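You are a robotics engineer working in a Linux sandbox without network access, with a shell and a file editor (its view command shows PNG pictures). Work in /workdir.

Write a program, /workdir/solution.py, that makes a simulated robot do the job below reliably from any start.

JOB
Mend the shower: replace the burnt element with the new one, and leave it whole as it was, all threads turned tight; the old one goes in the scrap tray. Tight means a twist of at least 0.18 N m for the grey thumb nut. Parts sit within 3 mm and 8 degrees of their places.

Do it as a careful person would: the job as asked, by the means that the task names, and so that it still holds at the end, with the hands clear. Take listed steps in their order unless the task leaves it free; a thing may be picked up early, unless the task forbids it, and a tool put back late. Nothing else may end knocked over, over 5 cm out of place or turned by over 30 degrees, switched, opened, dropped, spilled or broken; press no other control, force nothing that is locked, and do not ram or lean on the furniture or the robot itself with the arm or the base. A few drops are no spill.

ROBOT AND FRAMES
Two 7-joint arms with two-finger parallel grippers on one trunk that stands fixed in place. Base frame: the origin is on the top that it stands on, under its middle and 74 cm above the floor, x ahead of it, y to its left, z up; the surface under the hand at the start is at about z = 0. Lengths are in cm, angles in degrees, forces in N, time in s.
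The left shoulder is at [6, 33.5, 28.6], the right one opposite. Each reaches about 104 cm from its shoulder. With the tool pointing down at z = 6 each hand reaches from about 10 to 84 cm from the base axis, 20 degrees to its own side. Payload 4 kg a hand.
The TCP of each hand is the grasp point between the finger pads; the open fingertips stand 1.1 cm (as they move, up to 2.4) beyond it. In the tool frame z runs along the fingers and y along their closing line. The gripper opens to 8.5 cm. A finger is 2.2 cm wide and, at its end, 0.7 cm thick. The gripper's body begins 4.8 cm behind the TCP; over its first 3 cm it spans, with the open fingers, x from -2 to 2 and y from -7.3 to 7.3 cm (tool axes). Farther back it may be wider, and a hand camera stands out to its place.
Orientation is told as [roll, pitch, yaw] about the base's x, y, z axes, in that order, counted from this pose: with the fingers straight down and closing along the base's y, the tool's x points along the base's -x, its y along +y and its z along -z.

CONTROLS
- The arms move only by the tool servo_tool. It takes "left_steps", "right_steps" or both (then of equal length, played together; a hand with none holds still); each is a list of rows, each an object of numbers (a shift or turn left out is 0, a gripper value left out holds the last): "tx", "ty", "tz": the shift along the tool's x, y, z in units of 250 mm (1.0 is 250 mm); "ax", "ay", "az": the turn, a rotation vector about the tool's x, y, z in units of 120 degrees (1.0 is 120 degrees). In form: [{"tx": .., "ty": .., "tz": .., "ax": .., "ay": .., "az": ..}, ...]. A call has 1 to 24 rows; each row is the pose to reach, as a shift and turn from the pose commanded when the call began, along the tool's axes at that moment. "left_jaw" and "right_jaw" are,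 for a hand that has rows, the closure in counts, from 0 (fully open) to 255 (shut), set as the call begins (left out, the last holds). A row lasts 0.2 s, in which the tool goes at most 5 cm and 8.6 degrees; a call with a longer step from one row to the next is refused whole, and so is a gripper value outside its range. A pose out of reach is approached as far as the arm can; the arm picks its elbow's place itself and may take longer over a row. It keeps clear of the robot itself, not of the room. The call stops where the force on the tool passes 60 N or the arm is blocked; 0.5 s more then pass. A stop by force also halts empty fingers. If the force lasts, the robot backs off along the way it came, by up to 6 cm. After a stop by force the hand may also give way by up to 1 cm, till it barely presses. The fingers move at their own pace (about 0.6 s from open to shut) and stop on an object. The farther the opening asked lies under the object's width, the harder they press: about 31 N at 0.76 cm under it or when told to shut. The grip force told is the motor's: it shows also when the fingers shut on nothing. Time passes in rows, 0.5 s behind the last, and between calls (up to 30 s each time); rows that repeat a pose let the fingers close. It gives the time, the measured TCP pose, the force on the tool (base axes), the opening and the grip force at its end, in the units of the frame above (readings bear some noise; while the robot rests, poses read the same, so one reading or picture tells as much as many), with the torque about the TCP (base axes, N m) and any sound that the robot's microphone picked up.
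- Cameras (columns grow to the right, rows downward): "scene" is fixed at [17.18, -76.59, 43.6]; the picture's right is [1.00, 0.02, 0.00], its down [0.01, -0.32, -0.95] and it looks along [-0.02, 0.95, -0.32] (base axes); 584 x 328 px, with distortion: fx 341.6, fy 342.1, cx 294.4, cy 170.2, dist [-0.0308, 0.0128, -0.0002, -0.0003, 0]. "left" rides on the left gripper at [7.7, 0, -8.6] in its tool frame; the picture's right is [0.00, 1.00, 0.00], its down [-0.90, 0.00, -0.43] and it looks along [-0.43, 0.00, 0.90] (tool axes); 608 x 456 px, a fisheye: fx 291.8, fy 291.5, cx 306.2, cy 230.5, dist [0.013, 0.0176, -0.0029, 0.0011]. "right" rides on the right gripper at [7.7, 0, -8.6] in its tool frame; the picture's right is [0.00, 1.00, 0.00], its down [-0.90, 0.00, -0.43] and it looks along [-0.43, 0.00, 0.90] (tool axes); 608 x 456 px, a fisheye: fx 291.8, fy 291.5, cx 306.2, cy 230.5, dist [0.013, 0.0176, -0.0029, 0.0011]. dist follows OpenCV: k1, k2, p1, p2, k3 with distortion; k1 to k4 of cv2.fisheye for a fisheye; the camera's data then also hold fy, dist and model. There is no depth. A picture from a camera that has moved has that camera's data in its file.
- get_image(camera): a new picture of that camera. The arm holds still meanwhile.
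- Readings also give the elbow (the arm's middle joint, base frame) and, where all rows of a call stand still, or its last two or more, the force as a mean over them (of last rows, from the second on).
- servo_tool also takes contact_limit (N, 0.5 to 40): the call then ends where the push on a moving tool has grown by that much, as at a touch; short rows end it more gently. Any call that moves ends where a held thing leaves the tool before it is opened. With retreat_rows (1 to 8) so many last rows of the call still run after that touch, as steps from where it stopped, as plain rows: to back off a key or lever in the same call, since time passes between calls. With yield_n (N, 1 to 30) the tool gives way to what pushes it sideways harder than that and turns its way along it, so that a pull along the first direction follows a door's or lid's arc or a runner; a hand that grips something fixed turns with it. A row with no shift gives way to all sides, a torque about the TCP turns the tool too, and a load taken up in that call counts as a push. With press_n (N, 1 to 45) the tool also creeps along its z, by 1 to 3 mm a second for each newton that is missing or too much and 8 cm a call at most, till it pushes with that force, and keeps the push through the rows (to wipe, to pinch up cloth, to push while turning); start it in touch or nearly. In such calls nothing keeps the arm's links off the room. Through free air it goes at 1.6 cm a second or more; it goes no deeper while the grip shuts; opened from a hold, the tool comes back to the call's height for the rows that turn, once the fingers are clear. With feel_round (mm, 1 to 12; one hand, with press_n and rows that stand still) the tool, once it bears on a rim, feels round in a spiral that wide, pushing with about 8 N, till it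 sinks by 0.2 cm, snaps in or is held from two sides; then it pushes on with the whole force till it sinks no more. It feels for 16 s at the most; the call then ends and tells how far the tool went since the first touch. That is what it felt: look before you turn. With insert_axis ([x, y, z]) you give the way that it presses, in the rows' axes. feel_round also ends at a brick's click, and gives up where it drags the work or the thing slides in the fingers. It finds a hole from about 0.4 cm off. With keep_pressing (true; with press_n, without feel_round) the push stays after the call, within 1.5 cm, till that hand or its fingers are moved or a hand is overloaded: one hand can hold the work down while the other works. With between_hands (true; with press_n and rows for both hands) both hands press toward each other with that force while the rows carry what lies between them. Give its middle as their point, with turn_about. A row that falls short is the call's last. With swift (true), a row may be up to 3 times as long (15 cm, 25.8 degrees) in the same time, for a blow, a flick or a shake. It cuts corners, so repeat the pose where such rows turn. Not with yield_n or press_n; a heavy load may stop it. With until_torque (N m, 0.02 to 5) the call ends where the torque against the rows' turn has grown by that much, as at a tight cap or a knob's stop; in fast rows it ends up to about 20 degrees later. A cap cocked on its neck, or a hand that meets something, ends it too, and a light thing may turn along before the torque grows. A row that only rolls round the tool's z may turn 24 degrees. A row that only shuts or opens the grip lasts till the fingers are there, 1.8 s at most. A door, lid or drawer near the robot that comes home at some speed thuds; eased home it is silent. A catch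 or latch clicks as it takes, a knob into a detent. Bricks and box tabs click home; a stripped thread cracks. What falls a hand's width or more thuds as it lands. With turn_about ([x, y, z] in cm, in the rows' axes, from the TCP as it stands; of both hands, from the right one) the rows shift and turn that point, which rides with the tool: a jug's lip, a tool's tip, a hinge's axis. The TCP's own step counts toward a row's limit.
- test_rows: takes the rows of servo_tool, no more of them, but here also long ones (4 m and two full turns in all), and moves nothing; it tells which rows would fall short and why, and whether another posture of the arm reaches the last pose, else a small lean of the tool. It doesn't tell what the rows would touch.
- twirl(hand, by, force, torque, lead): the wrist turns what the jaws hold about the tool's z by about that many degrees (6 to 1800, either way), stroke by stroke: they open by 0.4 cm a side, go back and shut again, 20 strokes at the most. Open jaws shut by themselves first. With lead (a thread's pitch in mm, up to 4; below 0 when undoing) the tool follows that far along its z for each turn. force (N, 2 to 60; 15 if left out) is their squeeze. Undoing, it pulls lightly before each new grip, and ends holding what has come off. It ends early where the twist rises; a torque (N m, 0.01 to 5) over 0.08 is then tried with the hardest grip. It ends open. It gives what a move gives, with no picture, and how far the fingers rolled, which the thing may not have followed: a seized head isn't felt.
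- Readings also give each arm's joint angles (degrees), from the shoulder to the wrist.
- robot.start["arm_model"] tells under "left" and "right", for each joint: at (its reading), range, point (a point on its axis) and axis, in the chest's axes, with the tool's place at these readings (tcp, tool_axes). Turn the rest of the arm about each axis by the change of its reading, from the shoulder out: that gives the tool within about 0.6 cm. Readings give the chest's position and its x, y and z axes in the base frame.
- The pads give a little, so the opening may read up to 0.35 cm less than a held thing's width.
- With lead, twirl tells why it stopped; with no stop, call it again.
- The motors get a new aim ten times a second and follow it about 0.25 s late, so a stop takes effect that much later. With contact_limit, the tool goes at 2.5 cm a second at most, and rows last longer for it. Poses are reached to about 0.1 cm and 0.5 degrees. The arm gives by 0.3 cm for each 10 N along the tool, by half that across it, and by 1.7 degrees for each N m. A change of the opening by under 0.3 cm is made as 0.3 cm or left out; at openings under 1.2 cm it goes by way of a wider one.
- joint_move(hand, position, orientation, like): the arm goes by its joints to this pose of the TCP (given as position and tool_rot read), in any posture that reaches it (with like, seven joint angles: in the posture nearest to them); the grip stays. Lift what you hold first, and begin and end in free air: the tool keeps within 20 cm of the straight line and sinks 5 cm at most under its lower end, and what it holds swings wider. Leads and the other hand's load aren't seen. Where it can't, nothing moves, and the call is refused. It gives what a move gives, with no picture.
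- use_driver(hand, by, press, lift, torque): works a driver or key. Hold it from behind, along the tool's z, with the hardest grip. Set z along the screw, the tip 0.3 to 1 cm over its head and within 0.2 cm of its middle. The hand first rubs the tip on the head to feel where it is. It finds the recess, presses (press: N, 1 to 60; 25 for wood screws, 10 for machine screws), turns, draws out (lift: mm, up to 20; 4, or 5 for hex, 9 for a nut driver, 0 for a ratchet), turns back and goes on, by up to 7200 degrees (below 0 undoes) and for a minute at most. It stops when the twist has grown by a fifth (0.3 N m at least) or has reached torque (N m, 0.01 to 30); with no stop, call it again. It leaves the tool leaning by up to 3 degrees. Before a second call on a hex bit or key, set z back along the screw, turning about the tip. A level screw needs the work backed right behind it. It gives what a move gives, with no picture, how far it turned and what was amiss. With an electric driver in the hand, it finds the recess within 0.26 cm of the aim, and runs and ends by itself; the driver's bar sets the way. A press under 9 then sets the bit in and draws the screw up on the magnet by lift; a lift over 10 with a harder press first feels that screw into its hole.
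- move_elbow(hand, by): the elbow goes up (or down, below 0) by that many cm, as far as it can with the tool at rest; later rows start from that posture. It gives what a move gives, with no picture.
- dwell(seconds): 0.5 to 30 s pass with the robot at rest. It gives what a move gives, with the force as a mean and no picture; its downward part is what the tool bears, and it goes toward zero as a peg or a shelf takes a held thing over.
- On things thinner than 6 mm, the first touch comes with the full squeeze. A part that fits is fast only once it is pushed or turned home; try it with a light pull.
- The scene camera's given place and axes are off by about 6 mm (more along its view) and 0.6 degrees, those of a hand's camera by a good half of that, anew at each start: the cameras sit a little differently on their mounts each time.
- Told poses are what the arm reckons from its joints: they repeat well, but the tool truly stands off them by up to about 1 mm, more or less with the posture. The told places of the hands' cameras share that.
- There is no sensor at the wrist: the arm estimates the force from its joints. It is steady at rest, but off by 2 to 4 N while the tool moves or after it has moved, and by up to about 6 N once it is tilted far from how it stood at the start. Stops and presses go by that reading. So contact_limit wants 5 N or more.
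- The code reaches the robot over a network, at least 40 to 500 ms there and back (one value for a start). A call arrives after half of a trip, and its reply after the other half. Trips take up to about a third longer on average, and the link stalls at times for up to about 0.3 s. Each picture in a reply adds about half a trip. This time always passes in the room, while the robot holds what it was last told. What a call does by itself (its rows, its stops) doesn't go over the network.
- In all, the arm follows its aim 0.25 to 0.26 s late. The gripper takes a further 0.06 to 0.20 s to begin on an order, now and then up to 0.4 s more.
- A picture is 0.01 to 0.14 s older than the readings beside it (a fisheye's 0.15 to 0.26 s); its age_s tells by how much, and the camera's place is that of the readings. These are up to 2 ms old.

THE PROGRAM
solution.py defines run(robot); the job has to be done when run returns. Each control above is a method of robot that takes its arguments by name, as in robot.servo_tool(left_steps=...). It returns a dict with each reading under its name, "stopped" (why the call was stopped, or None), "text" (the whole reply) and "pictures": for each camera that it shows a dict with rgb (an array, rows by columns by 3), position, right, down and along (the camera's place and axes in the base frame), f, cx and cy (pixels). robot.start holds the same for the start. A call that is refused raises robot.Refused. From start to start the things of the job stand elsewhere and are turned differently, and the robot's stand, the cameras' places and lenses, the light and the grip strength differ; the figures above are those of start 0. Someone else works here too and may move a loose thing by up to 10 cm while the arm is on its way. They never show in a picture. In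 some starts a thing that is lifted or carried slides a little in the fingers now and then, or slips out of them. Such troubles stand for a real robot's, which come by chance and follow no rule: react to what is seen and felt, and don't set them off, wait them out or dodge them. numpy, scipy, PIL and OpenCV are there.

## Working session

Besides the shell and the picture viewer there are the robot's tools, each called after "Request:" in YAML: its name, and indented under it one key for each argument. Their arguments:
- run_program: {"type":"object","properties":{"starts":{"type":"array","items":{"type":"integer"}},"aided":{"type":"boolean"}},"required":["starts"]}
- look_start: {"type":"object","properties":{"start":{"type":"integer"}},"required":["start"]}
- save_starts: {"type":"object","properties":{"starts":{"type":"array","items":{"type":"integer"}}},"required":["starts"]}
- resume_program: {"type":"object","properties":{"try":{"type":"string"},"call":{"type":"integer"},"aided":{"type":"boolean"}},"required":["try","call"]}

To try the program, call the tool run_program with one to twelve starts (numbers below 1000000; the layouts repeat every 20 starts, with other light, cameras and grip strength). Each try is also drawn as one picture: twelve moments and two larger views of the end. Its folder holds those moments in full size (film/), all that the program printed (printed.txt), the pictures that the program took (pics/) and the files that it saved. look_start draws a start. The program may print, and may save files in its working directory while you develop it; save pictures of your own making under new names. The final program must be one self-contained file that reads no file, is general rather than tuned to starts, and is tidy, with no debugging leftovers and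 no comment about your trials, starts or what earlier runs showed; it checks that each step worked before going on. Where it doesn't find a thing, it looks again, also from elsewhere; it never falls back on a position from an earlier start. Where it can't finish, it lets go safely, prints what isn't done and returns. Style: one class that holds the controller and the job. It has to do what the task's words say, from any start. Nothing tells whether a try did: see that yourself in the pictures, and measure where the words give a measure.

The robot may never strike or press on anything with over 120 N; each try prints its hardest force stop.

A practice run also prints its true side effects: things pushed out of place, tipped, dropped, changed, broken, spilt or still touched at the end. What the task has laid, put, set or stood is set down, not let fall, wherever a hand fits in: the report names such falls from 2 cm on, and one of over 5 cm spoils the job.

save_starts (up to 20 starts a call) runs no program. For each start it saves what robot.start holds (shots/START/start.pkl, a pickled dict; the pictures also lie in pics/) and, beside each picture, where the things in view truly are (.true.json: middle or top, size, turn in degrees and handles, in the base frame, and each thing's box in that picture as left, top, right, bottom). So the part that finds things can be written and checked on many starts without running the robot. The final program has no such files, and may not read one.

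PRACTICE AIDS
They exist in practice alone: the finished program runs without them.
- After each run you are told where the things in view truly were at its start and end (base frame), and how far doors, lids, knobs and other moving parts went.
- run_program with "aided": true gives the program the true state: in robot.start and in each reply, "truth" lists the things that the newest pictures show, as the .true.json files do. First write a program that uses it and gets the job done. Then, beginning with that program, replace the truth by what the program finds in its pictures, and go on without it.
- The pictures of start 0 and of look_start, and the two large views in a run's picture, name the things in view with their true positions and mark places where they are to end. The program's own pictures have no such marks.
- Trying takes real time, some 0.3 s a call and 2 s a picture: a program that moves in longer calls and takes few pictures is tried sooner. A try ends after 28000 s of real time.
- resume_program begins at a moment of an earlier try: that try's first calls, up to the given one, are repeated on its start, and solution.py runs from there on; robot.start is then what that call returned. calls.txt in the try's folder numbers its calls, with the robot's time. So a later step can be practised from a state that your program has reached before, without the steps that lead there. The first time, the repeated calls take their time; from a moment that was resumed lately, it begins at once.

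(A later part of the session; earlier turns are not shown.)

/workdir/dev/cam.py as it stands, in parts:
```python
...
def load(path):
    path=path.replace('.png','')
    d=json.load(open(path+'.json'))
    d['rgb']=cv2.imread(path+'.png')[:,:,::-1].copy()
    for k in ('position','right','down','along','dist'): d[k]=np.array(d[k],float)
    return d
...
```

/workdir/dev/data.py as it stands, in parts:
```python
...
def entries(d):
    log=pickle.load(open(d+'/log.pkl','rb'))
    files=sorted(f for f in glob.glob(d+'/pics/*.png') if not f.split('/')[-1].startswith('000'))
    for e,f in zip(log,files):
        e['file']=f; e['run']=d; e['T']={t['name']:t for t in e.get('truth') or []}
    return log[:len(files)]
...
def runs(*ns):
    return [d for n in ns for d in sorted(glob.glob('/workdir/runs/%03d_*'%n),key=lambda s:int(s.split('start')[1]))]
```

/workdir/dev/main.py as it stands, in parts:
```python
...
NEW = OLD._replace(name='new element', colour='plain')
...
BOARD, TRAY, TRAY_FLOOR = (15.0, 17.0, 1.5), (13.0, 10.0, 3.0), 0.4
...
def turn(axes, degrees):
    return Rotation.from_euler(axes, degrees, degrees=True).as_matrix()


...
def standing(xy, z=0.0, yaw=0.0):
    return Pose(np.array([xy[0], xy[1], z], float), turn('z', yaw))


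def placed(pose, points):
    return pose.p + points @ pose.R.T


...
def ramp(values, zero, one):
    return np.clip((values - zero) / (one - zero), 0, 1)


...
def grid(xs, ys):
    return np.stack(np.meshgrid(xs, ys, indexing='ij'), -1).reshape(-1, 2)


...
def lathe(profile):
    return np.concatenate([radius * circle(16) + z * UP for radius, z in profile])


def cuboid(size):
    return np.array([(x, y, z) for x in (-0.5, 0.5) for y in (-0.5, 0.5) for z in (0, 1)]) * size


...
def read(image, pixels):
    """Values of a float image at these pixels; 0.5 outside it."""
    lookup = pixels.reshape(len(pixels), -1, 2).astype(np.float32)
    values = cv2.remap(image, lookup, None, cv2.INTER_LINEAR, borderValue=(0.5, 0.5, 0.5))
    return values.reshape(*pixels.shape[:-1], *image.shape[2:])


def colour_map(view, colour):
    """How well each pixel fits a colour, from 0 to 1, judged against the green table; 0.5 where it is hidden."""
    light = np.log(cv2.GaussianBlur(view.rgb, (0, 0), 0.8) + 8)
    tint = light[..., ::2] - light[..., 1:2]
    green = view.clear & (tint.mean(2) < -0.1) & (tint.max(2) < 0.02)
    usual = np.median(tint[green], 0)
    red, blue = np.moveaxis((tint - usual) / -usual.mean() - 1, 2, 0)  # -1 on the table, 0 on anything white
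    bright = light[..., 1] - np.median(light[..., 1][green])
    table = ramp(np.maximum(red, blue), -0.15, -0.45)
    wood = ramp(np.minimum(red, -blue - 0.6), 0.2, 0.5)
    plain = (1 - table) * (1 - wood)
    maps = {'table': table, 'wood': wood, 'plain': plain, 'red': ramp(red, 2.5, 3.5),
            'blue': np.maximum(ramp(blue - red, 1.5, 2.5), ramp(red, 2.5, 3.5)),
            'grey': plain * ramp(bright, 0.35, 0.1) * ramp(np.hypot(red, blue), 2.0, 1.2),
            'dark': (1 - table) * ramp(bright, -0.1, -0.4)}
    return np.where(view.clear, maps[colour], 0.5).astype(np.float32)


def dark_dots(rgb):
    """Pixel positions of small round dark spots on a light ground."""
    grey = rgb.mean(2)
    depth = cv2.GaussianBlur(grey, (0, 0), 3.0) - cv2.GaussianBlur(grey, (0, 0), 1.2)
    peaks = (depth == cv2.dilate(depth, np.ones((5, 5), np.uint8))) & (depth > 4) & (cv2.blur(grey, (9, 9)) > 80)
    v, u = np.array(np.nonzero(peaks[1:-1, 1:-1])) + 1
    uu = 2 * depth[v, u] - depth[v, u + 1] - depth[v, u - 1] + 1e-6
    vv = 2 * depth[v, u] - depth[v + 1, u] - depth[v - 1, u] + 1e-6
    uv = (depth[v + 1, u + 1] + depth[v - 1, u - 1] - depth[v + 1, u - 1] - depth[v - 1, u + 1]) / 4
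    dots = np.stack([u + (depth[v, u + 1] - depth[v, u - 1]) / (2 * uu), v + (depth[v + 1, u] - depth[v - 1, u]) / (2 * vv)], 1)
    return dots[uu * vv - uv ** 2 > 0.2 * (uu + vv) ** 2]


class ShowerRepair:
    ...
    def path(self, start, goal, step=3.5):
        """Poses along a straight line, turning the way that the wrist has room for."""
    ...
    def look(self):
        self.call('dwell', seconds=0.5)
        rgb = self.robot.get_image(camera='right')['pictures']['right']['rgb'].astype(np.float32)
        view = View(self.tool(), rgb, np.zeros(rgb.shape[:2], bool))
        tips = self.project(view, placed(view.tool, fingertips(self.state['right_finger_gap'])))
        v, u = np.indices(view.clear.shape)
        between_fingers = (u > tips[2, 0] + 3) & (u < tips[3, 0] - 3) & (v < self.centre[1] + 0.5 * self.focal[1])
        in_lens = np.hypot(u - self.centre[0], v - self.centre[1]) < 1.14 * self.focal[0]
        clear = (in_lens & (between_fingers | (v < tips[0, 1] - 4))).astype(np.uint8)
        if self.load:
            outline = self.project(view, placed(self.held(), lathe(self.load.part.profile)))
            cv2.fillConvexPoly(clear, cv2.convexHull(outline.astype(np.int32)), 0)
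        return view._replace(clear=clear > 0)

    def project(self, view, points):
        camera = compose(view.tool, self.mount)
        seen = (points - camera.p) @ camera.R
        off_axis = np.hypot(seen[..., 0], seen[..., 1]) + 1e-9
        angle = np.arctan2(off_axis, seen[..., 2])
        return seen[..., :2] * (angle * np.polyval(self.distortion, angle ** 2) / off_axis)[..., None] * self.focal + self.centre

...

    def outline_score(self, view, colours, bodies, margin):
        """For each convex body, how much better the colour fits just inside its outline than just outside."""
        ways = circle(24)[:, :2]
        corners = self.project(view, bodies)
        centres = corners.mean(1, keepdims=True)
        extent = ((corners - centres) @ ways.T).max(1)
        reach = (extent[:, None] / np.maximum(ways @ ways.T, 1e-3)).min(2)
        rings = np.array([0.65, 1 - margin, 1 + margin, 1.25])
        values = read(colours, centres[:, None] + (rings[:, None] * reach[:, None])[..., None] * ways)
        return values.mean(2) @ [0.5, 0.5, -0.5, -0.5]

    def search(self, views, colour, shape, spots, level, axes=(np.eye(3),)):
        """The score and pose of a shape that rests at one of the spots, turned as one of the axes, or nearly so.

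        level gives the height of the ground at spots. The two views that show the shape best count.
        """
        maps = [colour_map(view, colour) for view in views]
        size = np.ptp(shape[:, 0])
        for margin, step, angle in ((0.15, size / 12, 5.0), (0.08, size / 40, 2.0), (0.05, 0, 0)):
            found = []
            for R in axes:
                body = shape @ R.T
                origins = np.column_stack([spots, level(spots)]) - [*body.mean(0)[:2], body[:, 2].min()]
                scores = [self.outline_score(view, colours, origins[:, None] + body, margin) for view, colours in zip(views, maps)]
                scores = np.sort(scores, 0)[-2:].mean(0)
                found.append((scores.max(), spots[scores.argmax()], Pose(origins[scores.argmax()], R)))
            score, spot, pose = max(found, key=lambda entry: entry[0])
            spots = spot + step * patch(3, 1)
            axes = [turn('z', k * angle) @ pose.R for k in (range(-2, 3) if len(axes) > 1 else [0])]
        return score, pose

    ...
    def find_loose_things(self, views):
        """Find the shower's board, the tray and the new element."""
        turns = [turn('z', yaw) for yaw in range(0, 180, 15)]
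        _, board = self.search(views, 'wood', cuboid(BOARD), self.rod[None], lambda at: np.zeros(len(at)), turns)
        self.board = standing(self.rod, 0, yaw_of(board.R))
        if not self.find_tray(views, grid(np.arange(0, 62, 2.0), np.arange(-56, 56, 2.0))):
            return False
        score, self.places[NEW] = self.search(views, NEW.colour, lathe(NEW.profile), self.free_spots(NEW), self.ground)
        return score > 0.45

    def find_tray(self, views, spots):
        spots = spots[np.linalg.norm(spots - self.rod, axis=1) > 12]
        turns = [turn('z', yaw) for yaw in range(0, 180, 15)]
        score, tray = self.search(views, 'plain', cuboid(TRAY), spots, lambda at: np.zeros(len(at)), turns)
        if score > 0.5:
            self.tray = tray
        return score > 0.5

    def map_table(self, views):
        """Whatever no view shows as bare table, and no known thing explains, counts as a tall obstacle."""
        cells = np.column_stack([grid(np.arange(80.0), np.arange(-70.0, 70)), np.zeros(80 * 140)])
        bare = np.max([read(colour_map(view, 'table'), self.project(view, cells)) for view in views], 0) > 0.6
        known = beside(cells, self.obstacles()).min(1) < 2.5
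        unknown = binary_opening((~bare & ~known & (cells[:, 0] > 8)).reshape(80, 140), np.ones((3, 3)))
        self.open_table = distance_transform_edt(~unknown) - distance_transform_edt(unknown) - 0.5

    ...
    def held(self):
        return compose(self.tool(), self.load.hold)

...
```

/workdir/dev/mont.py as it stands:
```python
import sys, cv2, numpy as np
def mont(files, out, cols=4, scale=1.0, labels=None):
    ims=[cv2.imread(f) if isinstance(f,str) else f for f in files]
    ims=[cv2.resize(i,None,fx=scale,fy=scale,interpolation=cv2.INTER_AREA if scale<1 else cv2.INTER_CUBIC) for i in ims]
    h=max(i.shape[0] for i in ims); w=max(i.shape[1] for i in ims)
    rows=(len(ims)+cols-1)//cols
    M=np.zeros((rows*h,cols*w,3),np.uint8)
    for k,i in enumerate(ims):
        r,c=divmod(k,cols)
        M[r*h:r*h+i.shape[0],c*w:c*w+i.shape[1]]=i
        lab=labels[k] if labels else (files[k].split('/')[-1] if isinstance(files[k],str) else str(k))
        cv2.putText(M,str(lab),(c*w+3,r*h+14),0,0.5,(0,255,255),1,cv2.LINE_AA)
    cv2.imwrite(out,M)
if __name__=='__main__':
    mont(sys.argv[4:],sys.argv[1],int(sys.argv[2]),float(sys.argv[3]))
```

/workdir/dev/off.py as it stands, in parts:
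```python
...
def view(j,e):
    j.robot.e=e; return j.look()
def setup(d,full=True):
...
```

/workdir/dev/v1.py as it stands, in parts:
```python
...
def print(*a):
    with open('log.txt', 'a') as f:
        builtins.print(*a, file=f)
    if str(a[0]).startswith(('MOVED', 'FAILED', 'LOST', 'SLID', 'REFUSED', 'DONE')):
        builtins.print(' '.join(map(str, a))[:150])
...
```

```bash
cd /workdir; sed -n 860,1001p dev/main.py; echo ------; cat dev/off.py; echo -----; cat dev/data.py; echo ----; cat /tmp/t1.py
```

```text
        self.move(Pose(self.tool().p + (lift - 1) * UP, turn('z', -75 * (part is NUT)) @ self.tool().R), step=1.5)
        self.check_hold()

    def unscrew(self, grip):
        for _ in range(7):
            if 'come off' in self.call('twirl', hand='right', by=-720, force=40, lead=-PITCH_MM):
                return
            self.move(self.above(grip, min(self.tool().p[2], grip.p[2] + ROD_TIP - NUT.seat)))
        raise RuntimeError('the thumb nut does not come off')

    def thread_on(self, part):
        """Bring the held part's hole over the rod and feel it on; if it misses, try close around."""
        if part is NEW:
            yaws = [(0, self.contacts + 120 * k) for k in range(3)]
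        else:
            yaws = [(0 if part is NUT else abs(wrap(yaw)) / 10, yaw) for yaw in range(0, 360, 10)]
        options = [(cost, compose(standing(self.rod, part.touch, yaw), inverse(self.load.hold)), yaw) for cost, yaw in yaws]
        if part is NUT:  # leave the wrist room for a first long stroke
            options = [(abs(self.posture(pose)[6] - 90) / 10, pose, yaw) for _, pose, yaw in options]
        yaw = self.choose(options, part.width)[2]

        def aim(z, offset=(0, 0)):
            return compose(standing(self.rod + offset, z, yaw), inverse(self.load.hold))

        self.travel(aim(ROD_TIP + 2.5))
        self.check_hold()
        for offset in np.concatenate([[(0, 0)], 0.13 * circle(6)[:, :2], 0.26 * circle(10)[:, :2], 0.39 * circle(14)[:, :2]]):
            self.settle(aim(part.touch + 0.7, offset))
            if not self.lower(2.2, 8, step=0.25):
                return
            self.check_hold()
            if part.touch - self.held().p[2] > {NUT: 0.27, RING: 0.5}.get(part, 0.9):
                return
        self.move(aim(ROD_TIP + 2.5))
        raise RuntimeError('the %s does not go on the rod' % part.name)

    def push_home(self, part):
        """Lower the held part to its seat, where the element has to click, and let go; tells whether it did."""
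        self.sounds = ''
        for _ in range(4):
            left = self.held().p[2] - part.seat
            if left > 0.4:
                self.lower(left + 1.0, 10, step=0.5)
        for force in (26, 32, 38):
            if part is NEW and 'snap' not in self.sounds:
                self.lower(1.5, force, step=0.2)
        self.release()
        return part is not NEW or 'snap' in self.sounds

    def screw_tight(self):
        """Run the nut down, then prove it with a harder grip and twist; tells whether it stood that."""
        grip, self.load = Pose(np.array([*self.rod, 0.0]), self.tool().R), None
        for _ in range(7):
            stopped = self.call('twirl', hand='right', by=540, force=20, lead=PITCH_MM, torque=0.2)
            self.move(self.above(grip, max(self.tool().p[2], NUT.seat + NUT.grip)))
            if stopped and 'torque' in self.call('twirl', hand='right', by=120, force=40, lead=PITCH_MM, torque=0.3):
                return True
        return False

    def fit(self, part):
        """Put the held part in its place on the rod; tells whether it sits there as it should."""
        self.thread_on(part)
        home = self.screw_tight() if part is NUT else self.push_home(part)
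        self.rise(22.5)
        proud = self.standing_proud(part)
        if proud is None:
            raise InterruptedError
        self.stack.append(part)
        return home and proud < 0.4

    def fit_ring(self):
        """The ring comes back on the chamber; it is fitted by itself only if it has fallen off."""
        proud = self.standing_proud(RING)
        if proud is None:
            self.places[RING] = self.dropped.get(CHAMBER, standing(self.rod))
            self.unsure.add(RING)
        else:
            self.stack.append(RING)
        if proud is None or proud > 0.4:
            self.carry(RING, self.fit)

    def recover(self, part):
        """Find a part that has left the fingers: it has slid back down the rod, or it lies somewhere below."""
        self.load, below = None, self.tool().p[:2]
        self.jaws(part.width + PLAY)
        self.rise(22.5)
        if np.linalg.norm(below - self.rod) < 4 and self.standing_proud(part) is not None:
            self.stack.append(part)
        else:
            self.places[part] = self.dropped[part] = standing(below)
            self.seek(part)

    def carry(self, part, deliver):
        """Take a part from wherever it is and deliver it, again if that fails or the part slips."""
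        for _ in range(6):
            try:
                if part in self.stack:
                    self.take_off(part)
                else:
                    self.fetch(part)
                if deliver(part):
                    return
            except InterruptedError:
                self.recover(part)
        raise RuntimeError('the %s could not be brought to its place' % part.name)

    # The job

    def withdraw(self):
        """Put down what is still held and take the hand clear."""
        try:
            if self.load:
                self.rise(ROD_TIP + 2.5 + self.load.part.grip)
                self.park(self.load.part)
        except (RuntimeError, InterruptedError, self.robot.Refused):
            if self.load and self.grips(self.load.part):
                self.lower(self.tool().p[2], 6, step=0.5)
            self.load = None
        self.jaws(max(self.state['right_finger_gap'], 7.0))
        self.rise(36)

    def run(self):
        steps = [('find the shower and its things', self.survey)]
        steps += [('take off the ' + part.name, partial(self.carry, part, self.park)) for part in (NUT, ROSE, CHAMBER)]
        steps += [('put the burnt element in the scrap tray', partial(self.carry, OLD, self.scrap))]
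        steps += [('fit the ' + part.name, self.fit_ring if part is RING else partial(self.carry, part, self.fit))
                  for part in (NEW, CHAMBER, RING, ROSE, NUT)]
        try:
            while steps:
                steps[0][1]()
                del steps[0]
            print('The shower is mended.')
        except (RuntimeError, self.robot.Refused) as error:
            print('Stopped, as %s. Not done: %s.' % (error, '; '.join(name for name, _ in steps)))
        try:
            self.withdraw()
        except (RuntimeError, InterruptedError, self.robot.Refused) as error:
            print('The hand is not clear, as %s.' % error)


def run(robot):
    ShowerRepair(robot).run()
------
"""offline harness on v1 datasets"""
import sys; sys.path.insert(0,'/workdir/dev')
import pickle, time, numpy as np, cv2
import main as M
from main import *
from data import entries, runs, pic
from mont import mont
np.set_printoptions(precision=2, suppress=True, linewidth=200)
TN={NUT:'grey thumb nut',ROSE:'shower rose',RING:'red sealing ring',CHAMBER:'blue heating chamber',OLD:'burnt element',NEW:'new element'}
class Fake:
    Refused=OSError
    def __init__(s): s.start=pickle.load(open('/workdir/shots/0/start.pkl','rb'))
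    def dwell(s,**k): return dict(s.e['state'],stopped=None)
    def get_image(s,camera): return {'pictures':{'right':pic(s.e)}}
def job():
    return ShowerRepair(Fake())
def view(j,e):
    j.robot.e=e; return j.look()
def setup(d,full=True):
    E=entries(d); j=job(); V=[view(j,e) for e in E[:11]]
    j.calibrate(V[3:],np.array(E[3]['T']['shower rose']['centre'][:2]))
    T={}
    for e in E[:11]: T.update(e['T'])
    j.board=standing(j.rod); j.tray=standing(T['scrap']['top'],0,T['scrap']['yaw'])
    j.places[NEW]=standing(T['new element']['centre']); j.map_table(V); del j.places[NEW]
    return j,E,V,T
-----
import glob, pickle, json, cv2, numpy as np
def entries(d):
    log=pickle.load(open(d+'/log.pkl','rb'))
    files=sorted(f for f in glob.glob(d+'/pics/*.png') if not f.split('/')[-1].startswith('000'))
    for e,f in zip(log,files):
        e['file']=f; e['run']=d; e['T']={t['name']:t for t in e.get('truth') or []}
    return log[:len(files)]
def pic(e):
    c=dict(e['cam']); c['rgb']=cv2.imread(e['file'])[:,:,::-1].copy(); return c
def runs(*ns):
    return [d for n in ns for d in sorted(glob.glob('/workdir/runs/%03d_*'%n),key=lambda s:int(s.split('start')[1]))]
----
import sys; sys.path.insert(0,'dev')
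from off import *
ims=[]
for d in runs(15,16):
    E=entries(d); j=job(); t0=time.time()
    V=[view(j,e) for e in E[:11]]; T={}
    for e in E[:11]: T.update(e['T'])
    spots = grid(np.arange(8, 56, 1.5), np.arange(-40, 40, 1.5))
    s,sh=j.search(V[:3],'plain',lathe(SHOWER),spots,lambda at: np.full(len(at), SHOWER_FOOT))
    xy=np.array(T['shower rose']['centre'][:2]); t1=time.time()
    ok=j.calibrate(V[3:],sh.p[:2]); t2=time.time()
    if not ok: print(d,'calib failed',s,sh.p); continue
    sc=[]; o=j.search
    def spy(*a,**k):
        r=o(*a,**k); sc.append(round(float(r[0]),2)); return r
    j.search=spy
    ok=j.find_loose_things(V); t3=time.time(); j.map_table(V)
    print(d[-11:],'shower %.2f'%s,sh.p[:2]-xy,'rod',j.rod-xy,sc,'board %.0f'%wrap(yaw_of(j.board.R),180),'tray',j.tray.p[:2]-T['scrap']['top'][:2],'%.0f'%wrap(yaw_of(j.tray.R)-T['scrap']['yaw'],180),'new',j.places[NEW].p[:2]-T['new element']['centre'][:2],'t %.1f %.1f %.1f'%(t1-t0,t2-t1,t3-t2),flush=True)
    cells=np.column_stack([grid(np.arange(80.0), np.arange(-70.0, 70)), np.zeros(80 * 140)])
    im=np.full((80,140,3),200,np.uint8); im[j.open_table<0]=(0,0,200); im[(beside(cells,j.obstacles()).min(1)<0).reshape(80,140)]=(90,90,90)
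    L=T['leaflet']; im[abs(beside(cells,[Block(*L['centre'][:2],L['yaw'],21,9.65,0,0,1)])[:,0]).reshape(80,140)<0.5]=(0,0,0)
    for p in (NUT,ROSE,CHAMBER):
        sp=j.parking_spot(p); j.places[p]=standing(sp); cv2.circle(im,(int(sp[1]+70),int(sp[0])),int(p.profile[0][0]),(255,0,0),1)
    ims.append(im[::-1,::-1].copy())
mont(ims,'pics/m1.png',4,3.3)
```

View /workdir/pics/m1.png

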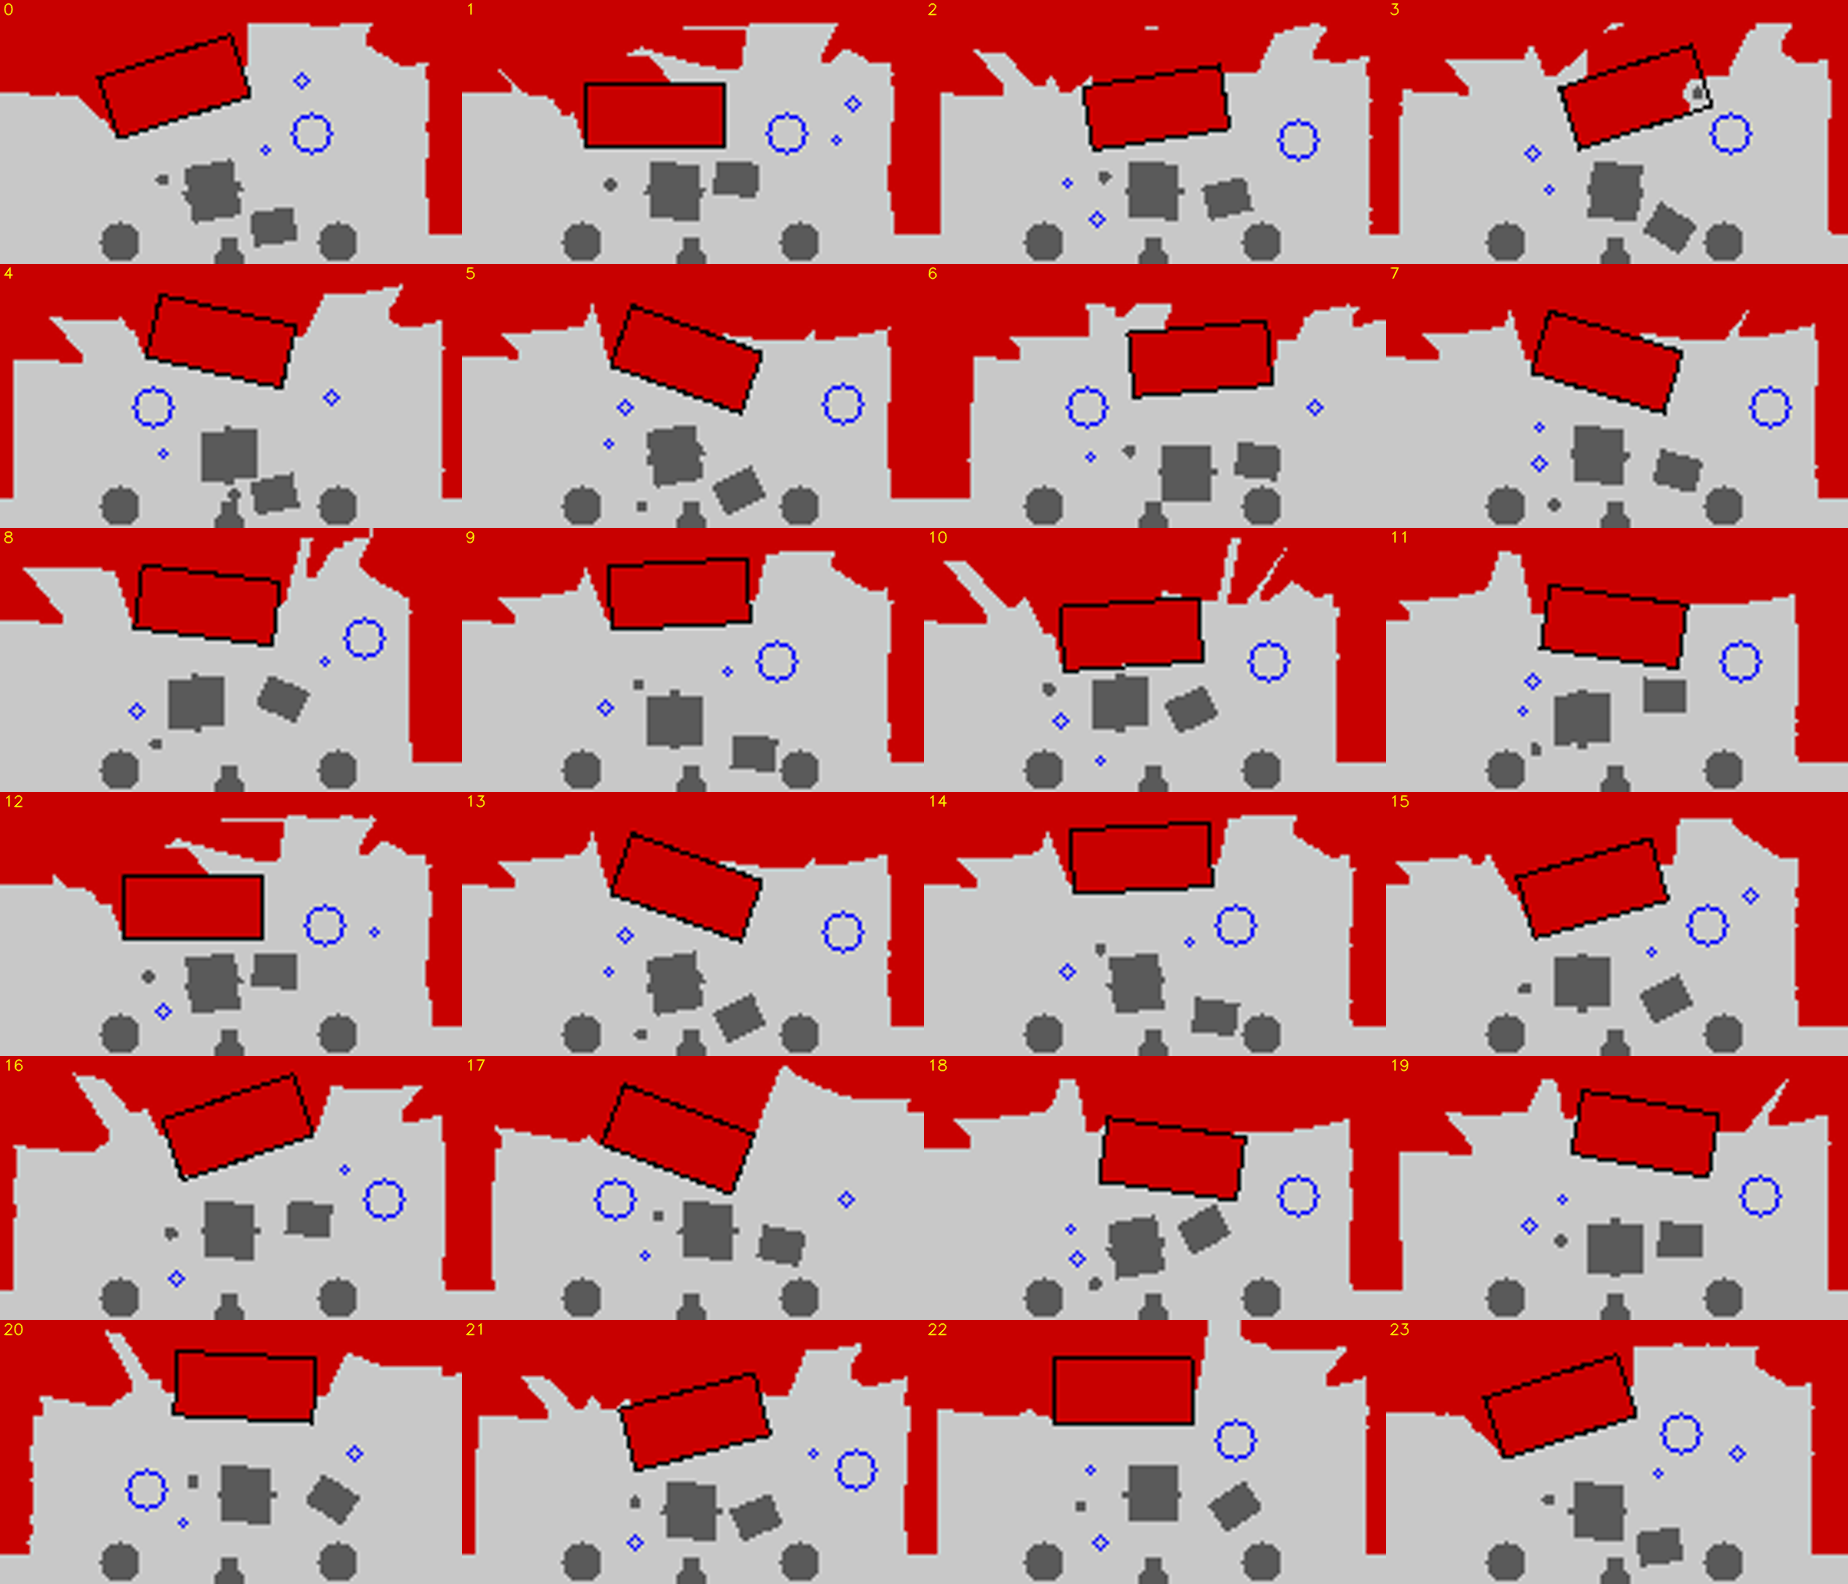

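```bash
cd /workdir; cat dev/mont.py; cat > /tmp/t2.py <<'E'
import sys; sys.path.insert(0,'dev')
from off import *
d=[r for r in runs(15) if r.endswith('start4')][0]
j,E,V,T=setup(d)
print(T['new element']['centre'],j.rod)
xy=np.array(T['new element']['centre'][:2]); sh=lathe(NEW.profile)
for i,v in enumerate(V):
    cm=colour_map(v,'plain')
    print(i,[round(float(j.outline_score(v,cm,(np.r_[xy,0]+sh)[None],m)[0]),2) for m in (0.15,0.08,0.05)], j.project(v,np.r_[xy,2.]))
ims=[]
for v in V[:3]:
    im=v.rgb.astype(np.uint8).copy(); h=cv2.convexHull(j.project(v,np.r_[xy,0]+sh).astype(np.int32)); cv2.polylines(im,[h],True,(255,0,0),1); ims.append(im[:,:,::-1].copy())
for v in V[:3]:
    ims.append(np.repeat((colour_map(v,'plain')*255).astype(np.uint8)[...,None],3,2))
mont(ims,'pics/m2.png',3,1.0)
E
python3 /tmp/t2.py
```

```text
import sys, cv2, numpy as np
def mont(files, out, cols=4, scale=1.0, labels=None):
    ims=[cv2.imread(f) if isinstance(f,str) else f for f in files]
    ims=[cv2.resize(i,None,fx=scale,fy=scale,interpolation=cv2.INTER_AREA if scale<1 else cv2.INTER_CUBIC) for i in ims]
    h=max(i.shape[0] for i in ims); w=max(i.shape[1] for i in ims)
    rows=(len(ims)+cols-1)//cols
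    M=np.zeros((rows*h,cols*w,3),np.uint8)
    for k,i in enumerate(ims):
        r,c=divmod(k,cols)
        M[r*h:r*h+i.shape[0],c*w:c*w+i.shape[1]]=i
        lab=labels[k] if labels else (files[k].split('/')[-1] if isinstance(files[k],str) else str(k))
        cv2.putText(M,str(lab),(c*w+3,r*h+14),0,0.5,(0,255,255),1,cv2.LINE_AA)
    cv2.imwrite(out,M)
if __name__=='__main__':
    mont(sys.argv[4:],sys.argv[1],int(sys.argv[2]),float(sys.argv[3]))
[15.5, 24.9, 2.2] [21.5 -0. ]
0 [0.68, 0.55, 0.48] [461.93 104.12]
1 [0.72, 0.62, 0.56] [ 64.63 235.42]
2 [0.8, 0.66, 0.57] [227.95 194.31]
3 [0.71, 0.62, 0.52] [501.47 105.63]
4 [0.0, 0.0, 0.0] [428.83 -59.23]
5 [0.0, 0.0, 0.0] [166.97 -45.34]
6 [0.65, 0.62, 0.51] [ 85.7 177.4]
7 [0.56, 0.57, 0.51] [236.75 319.37]
8 [0.69, 0.62, 0.53] [109.5  163.86]
9 [0.37, 0.35, 0.34] [176.92   1.13]
10 [0.3, 0.25, 0.23] [138.05  -8.28]
```

View /workdir/pics/m2.png

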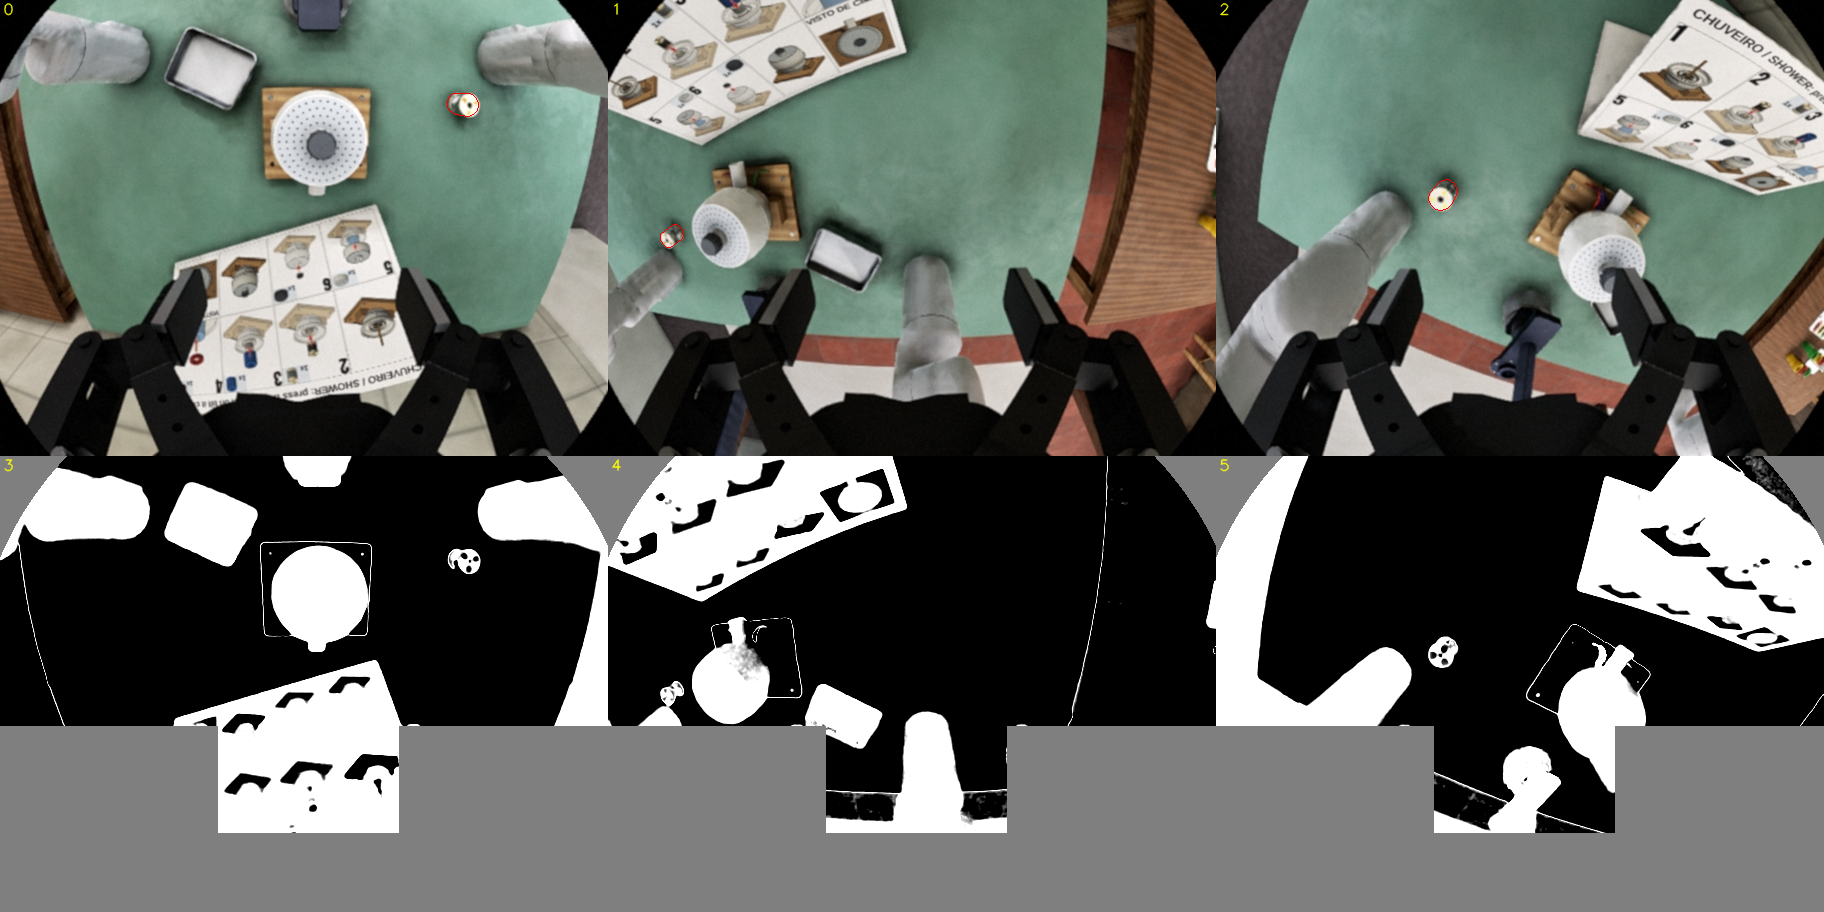

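```bash
cd /workdir; python3 - <<'E'
s=open('dev/main.py').read()
a=s.index("def colour_map(view, colour):"); b=s.index("def dark_dots(rgb):")
s=s[:a]+s[b:]
s=s.replace('''    def outline_score(self, view''','''    def covered(self, view, body):
        """The pixels that a convex body covers."""
        outline = cv2.convexHull(self.project(view, body).astype(np.int32))
        return cv2.fillConvexPoly(np.zeros(view.clear.shape, np.uint8), outline, 1) > 0

    def colour_map(self, view, colour):
        """How well each pixel fits a colour, from 0 to 1, judged against the green table; 0.5 where it is hidden."""
        light = np.log(cv2.GaussianBlur(view.rgb, (0, 0), 0.8) + 8)
        tint = light[..., ::2] - light[..., 1:2]
        green = view.clear & (tint.mean(2) < -0.1) & (tint.max(2) < 0.02)
        usual = np.median(tint[green], 0)
        red, blue = np.moveaxis((tint - usual) / -usual.mean() - 1, 2, 0)  # -1 on the table, 0 on anything white
        bright = light[..., 1] - np.median(light[..., 1][green])
        table = ramp(np.maximum(red, blue), -0.15, -0.45)
        wood = ramp(np.minimum(red, -blue - 0.6), 0.2, 0.5)
        if self.board:
            wood *= self.covered(view, placed(self.board, cuboid(np.add(BOARD, [2, 2, 0]))))
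        plain = (1 - table) * (1 - wood)
        maps = {'table': table, 'wood': wood + plain / 2, 'plain': plain, 'red': ramp(red, 2.5, 3.5),
                'blue': np.maximum(ramp(blue - red, 1.5, 2.5), ramp(red, 2.5, 3.5)),
                'grey': plain * ramp(bright, 0.35, 0.1) * ramp(np.hypot(red, blue), 2.0, 1.2),
                'dark': (1 - table) * ramp(bright, -0.1, -0.4)}
        return np.where(view.clear, maps[colour], 0.5).astype(np.float32)

    def outline_score(self, view''')
s=s.replace("maps = [colour_map(view, colour)","maps = [self.colour_map(view, colour)").replace("read(colour_map(view, 'table')","read(self.colour_map(view, 'table')")
s=s.replace('''        clear = (in_lens & (between_fingers | (v < tips[0, 1] - 4))).astype(np.uint8)
        if self.load:
            outline = self.project(view, placed(self.held(), lathe(self.load.part.profile)))
            cv2.fillConvexPoly(clear, cv2.convexHull(outline.astype(np.int32)), 0)
        return view._replace(clear=clear > 0)
''','''        clear = in_lens & (between_fingers | (v < tips[0, 1] - 4))
        if self.load:
            clear &= ~self.covered(view, placed(self.held(), lathe(self.load.part.profile)))
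        return view._replace(clear=clear)
''')
open('dev/main.py','w').write(s)
E
time python3 /tmp/t1.py
```

```text
/015_start1 shower 0.71 [0.32 0.  ] rod [0.01 0.02] [0.58, 0.78, 0.8] board 0 tray [-0.14  0.15] 0 new [-0.07  0.04] t 0.4 0.6 3.3
/015_start2 shower 0.66 [-0.32  0.  ] rod [ 0.01 -0.01] [0.52, 0.78, 0.77] board -85 tray [0.04 0.02] 4 new [-0.14 -0.05] t 0.3 0.6 3.3
/015_start3 shower 0.70 [ 0.   -0.55] rod [ 0.06 -0.11] [0.52, 0.73, 0.81] board 89 tray [0.31 0.19] -5 new [ 0.09 -0.14] t 0.3 0.5 3.3
/015_start4 shower 0.66 [0.63 0.08] rod [ 0. -0.] [0.48, 0.83, 0.77] board 89 tray [-0.18  0.11] -3 new [-0.19  0.18] t 0.3 0.6 4.0
/015_start7 shower 0.68 [0.   0.08] rod [0.03 0.06] [0.55, 0.84, 0.73] board 1 tray [-0.02  0.02] -2 new [ 0.22 -0.11] t 0.3 0.6 3.3
/015_start8 shower 0.71 [0.32 0.32] rod [-0.03 -0.06] [0.6, 0.78, 0.81] board 0 tray [-0.24 -0.22] -4 new [-0.07 -0.13] t 0.3 0.6 3.3
015_start11 shower 0.59 [-0.23  0.  ] rod [-0.03 -0.01] [0.51, 0.77, 0.8] board -90 tray [-0.32  0.43] 2 new [0.02 0.06] t 0.3 0.6 3.7
015_start12 shower 0.70 [-0.32 -0.32] rod [ 0.02 -0.04] [0.62, 0.76, 0.81] board 0 tray [0.45 0.18] -3 new [ 0.05 -0.14] t 0.3 0.6 3.9
015_start13 shower 0.77 [0.55 0.55] rod [ 0.01 -0.  ] [0.58, 0.74, 0.85] board 0 tray [-0.52 -1.47] -2 new [0.05 0.13] t 0.3 0.6 4.0
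015_start16 shower 0.70 [0.   0.73] rod [-0.01  0.04] [0.58, 0.7, 0.89] board 0 tray [-0.16 -1.28] 2 new [-0.03  0.1 ] t 0.3 0.6 3.5
015_start17 shower 0.74 [-0.18  0.26] rod [-0.01  0.01] [0.56, 0.78, 0.78] board 0 tray [-0.17 -0.71] -2 new [-0.17  0.37] t 0.4 0.6 3.9
015_start18 shower 0.85 [ 0.   -0.08] rod [ 0.07 -0.02] [0.62, 0.78, 0.8] board 1 tray [ 0.25 -0.28] -1 new [ 0.17 -0.06] t 0.3 0.5 3.6
/016_start2 shower 0.67 [-0.32  0.  ] rod [ 0.   -0.04] [0.51, 0.77, 0.77] board -85 tray [0.04 0.02] 6 new [-0.14 -0.05] t 0.3 0.5 3.1
/016_start8 shower 0.70 [0.32 0.32] rod [-0.02 -0.06] [0.5, 0.78, 0.79] board -80 tray [-0.24 -0.55] -4 new [-0.16 -0.13] t 0.3 0.6 3.3
016_start16 shower 0.70 [0.   0.73] rod [-0.02  0.04] [0.57, 0.71, 0.88] board 2 tray [-0.16 -0.96] 0 new [-0.03  0.1 ] t 0.3 0.6 3.4
016_start20 shower 0.75 [0.32 0.24] rod [ 0.01 -0.04] [0.61, 0.8, 0.81] board 1 tray [ 0.16 -0.08] 3 new [ 0.07 -0.  ] t 0.3 0.6 3.8
016_start25 shower 0.67 [-0.5   0.18] rod [ 0.02 -0.02] [0.49, 0.75, 0.76] board 89 tray [-0.1  -1.57] -2 new [-0.04 -0.03] t 0.3 0.5 3.2
016_start26 shower 0.63 [ 0.87 -0.18] rod [ 0.01 -0.01] [0.48, 0.82, 0.84] board -90 tray [ 0.3  -0.44] 0 new [-0.05  0.08] t 0.3 0.6 3.3
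016_start29 shower 0.72 [-0.32  0.32] rod [0.04 0.13] [0.58, 0.77, 0.8] board 3 tray [0.12 0.25] 6 new [-0.03  0.2 ] t 0.3 0.6 3.2
016_start30 shower 0.75 [-0.32 -0.24] rod [-0.07  0.03] [0.52, 0.8, 0.81] board 88 tray [0.07 0.22] -1 new [-0.05  0.04] t 0.3 0.5 3.1
016_start34 shower 0.85 [-0.18  0.23] rod [ 0.01 -0.03] [0.5, 0.79, 0.78] board 89 tray [-0.02  0.06] 4 new [0.03 0.12] t 0.3 0.5 3.7
016_start35 shower 0.64 [ 0.   -0.55] rod [ 0.04 -0.02] [0.52, 0.81, 0.78] board 89 tray [-0.02  0.02] -1 new [ 0.02 -0.13] t 0.3 0.5 3.1
016_start39 shower 0.84 [-0.18  0.18] rod [0.04 0.09] [0.5, 0.72, 0.77] board 89 tray [-0.28  0.68] -3 new [0.14 0.14] t 0.3 0.6 3.2
016_start41 shower 0.59 [0.   0.73] rod [-0.02  0.03] [0.58, 0.8, 0.83] board 1 tray [-0.14  0.15] 0 new [-0.16  0.04] t 0.3 0.5 3.9
real	1m52.319s
user	1m48.654s
sys	0m4.425s
```

```bash
cd /workdir; python3 - <<'E'
s=open('dev/main.py').read()
old=s[s.index("        turns = [turn('z', yaw) for yaw in range(0, 180, 15)]\n        _, board"):s.index("        if not self.find_tray(views, grid(np.arange(0, 62, 2.0), np.arange(-56, 56, 2.0))):\n            return False")]
new='''        boards = [standing(self.rod, 0, yaw) for yaw in range(0, 180, 3)]
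        bodies = np.array([placed(board, cuboid(BOARD)) for board in boards])
        self.board = boards[sum(self.outline_score(view, self.colour_map(view, 'wood'), bodies, 0.04) for view in views).argmax()]
'''
s=s.replace(old,new)
open('dev/main.py','w').write(s)
E
cat > /tmp/t3.py <<'E'
import sys; sys.path.insert(0,'dev')
from off import *
for d in runs(15,16):
    j,E,V,T=setup(d); j.board=None
    boards = [standing(j.rod, 0, yaw) for yaw in range(0, 180, 3)]
    bodies = np.array([placed(board, cuboid(BOARD)) for board in boards])
    S=np.array([j.outline_score(v, j.colour_map(v, 'wood'), bodies, 0.04) for v in V])
    print(d[-11:],S.sum(0).argmax()*3,S[:3].sum(0).argmax()*3, S.sum(0)[[0,30]],S[:3].sum(0)[[0,30]])
E
python3 /tmp/t3.py; python3 - <<'E'
import sys; sys.path.insert(0,'/workdir/dev')
from off import *
d=runs(16)[3]; E=entries(d)
print([e['tag'] for e in E]); print(E[12].keys()); print(E[12]['T']['grey thumb nut'])
E
```

```text
/015_start1 3 3 [4.33 3.13] [1.34 1.02]
/015_start2 0 0 [4.45 3.18] [1.37 1.09]
/015_start3 0 0 [4.42 3.3 ] [1.46 1.08]
/015_start4 0 0 [4.35 3.22] [1.42 1.06]
/015_start7 0 0 [4.16 3.04] [1.33 1.  ]
/015_start8 0 0 [4.43 3.08] [1.36 1.07]
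015_start11 177 3 [4.24 3.27] [1.33 1.12]
015_start12 0 3 [4.4  3.24] [1.38 1.12]
015_start13 177 3 [4.18 3.26] [1.31 1.12]
015_start16 0 3 [4.26 3.05] [1.32 0.99]
015_start17 3 6 [3.9  2.94] [1.12 1.  ]
015_start18 3 3 [4.34 3.2 ] [1.33 1.07]
/016_start2 0 0 [4.47 3.12] [1.39 1.04]
/016_start8 0 3 [4.43 3.12] [1.39 1.08]
016_start16 0 3 [4.26 3.03] [1.29 1.  ]
016_start20 3 3 [4.26 3.14] [1.33 1.05]
016_start25 3 84 [3.87 3.15] [1.25 1.07]
016_start26 0 0 [4.42 3.2 ] [1.39 1.1 ]
016_start29 3 3 [4.29 3.22] [1.32 1.09]
016_start30 177 0 [4.21 3.3 ] [1.36 1.13]
016_start34 3 0 [4.25 3.18] [1.34 1.14]
016_start35 0 0 [4.38 3.3 ] [1.44 1.13]
016_start39 3 0 [4.15 3.19] [1.34 1.08]
016_start41 0 3 [4.34 3.2 ] [1.33 1.08]
['survey', 'survey', 'survey', 'calib', 'calib', 'calib', 'calib', 'calib', 'calib', 'calib', 'calib', 'on rod grey thumb nut', 'at nut', 'gripped on rod grey thumb nut', 'lifted grey thumb nut', 'over table grey thumb nut', 'parked grey thumb nut', 'on rod shower rose', 'gripped on rod shower rose', 'lifted shower rose', 'over table shower rose', 'parked shower rose', 'on rod blue heating chamber', 'gripped on rod blue heating chamber', 'lifted blue heating chamber', 'over table blue heating chamber', 'parked blue heating chamber', 'on rod burnt element', 'gripped on rod burnt element', 'lifted burnt element', 'over tray burnt element', 'scrapped', 'bare seat', 'hover new element', 'near new element', 'gripped new element', 'picked new element', 'over rod new element', 'seated new element', 'fitted new element', 'hover blue heating chamber', 'near blue heating chamber', 'gripped blue heating chamber', 'picked blue heating chamber', 'over rod blue heating chamber', 'seated blue heating chamber', 'fitted blue heating chamber', 'hover shower rose', 'near shower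 rose', 'gripped shower rose', 'picked shower rose', 'over rod shower rose', 'seated shower rose', 'fitted shower rose', 'hover grey thumb nut', 'near grey thumb nut', 'gripped grey thumb nut', 'picked grey thumb nut', 'over rod grey thumb nut', 'nut started']
dict_keys(['tag', 'camera', 'cam', 'truth', 'state', 'file', 'run', 'T'])
{'name': 'grey thumb nut', 'centre': [21.5, 10.0, 16.5], 'size': [3.4, 3.4, 1.9], 'yaw': -90.0, 'tilt': 0, 'foot_top_z': [15.6, 17.5]}
```

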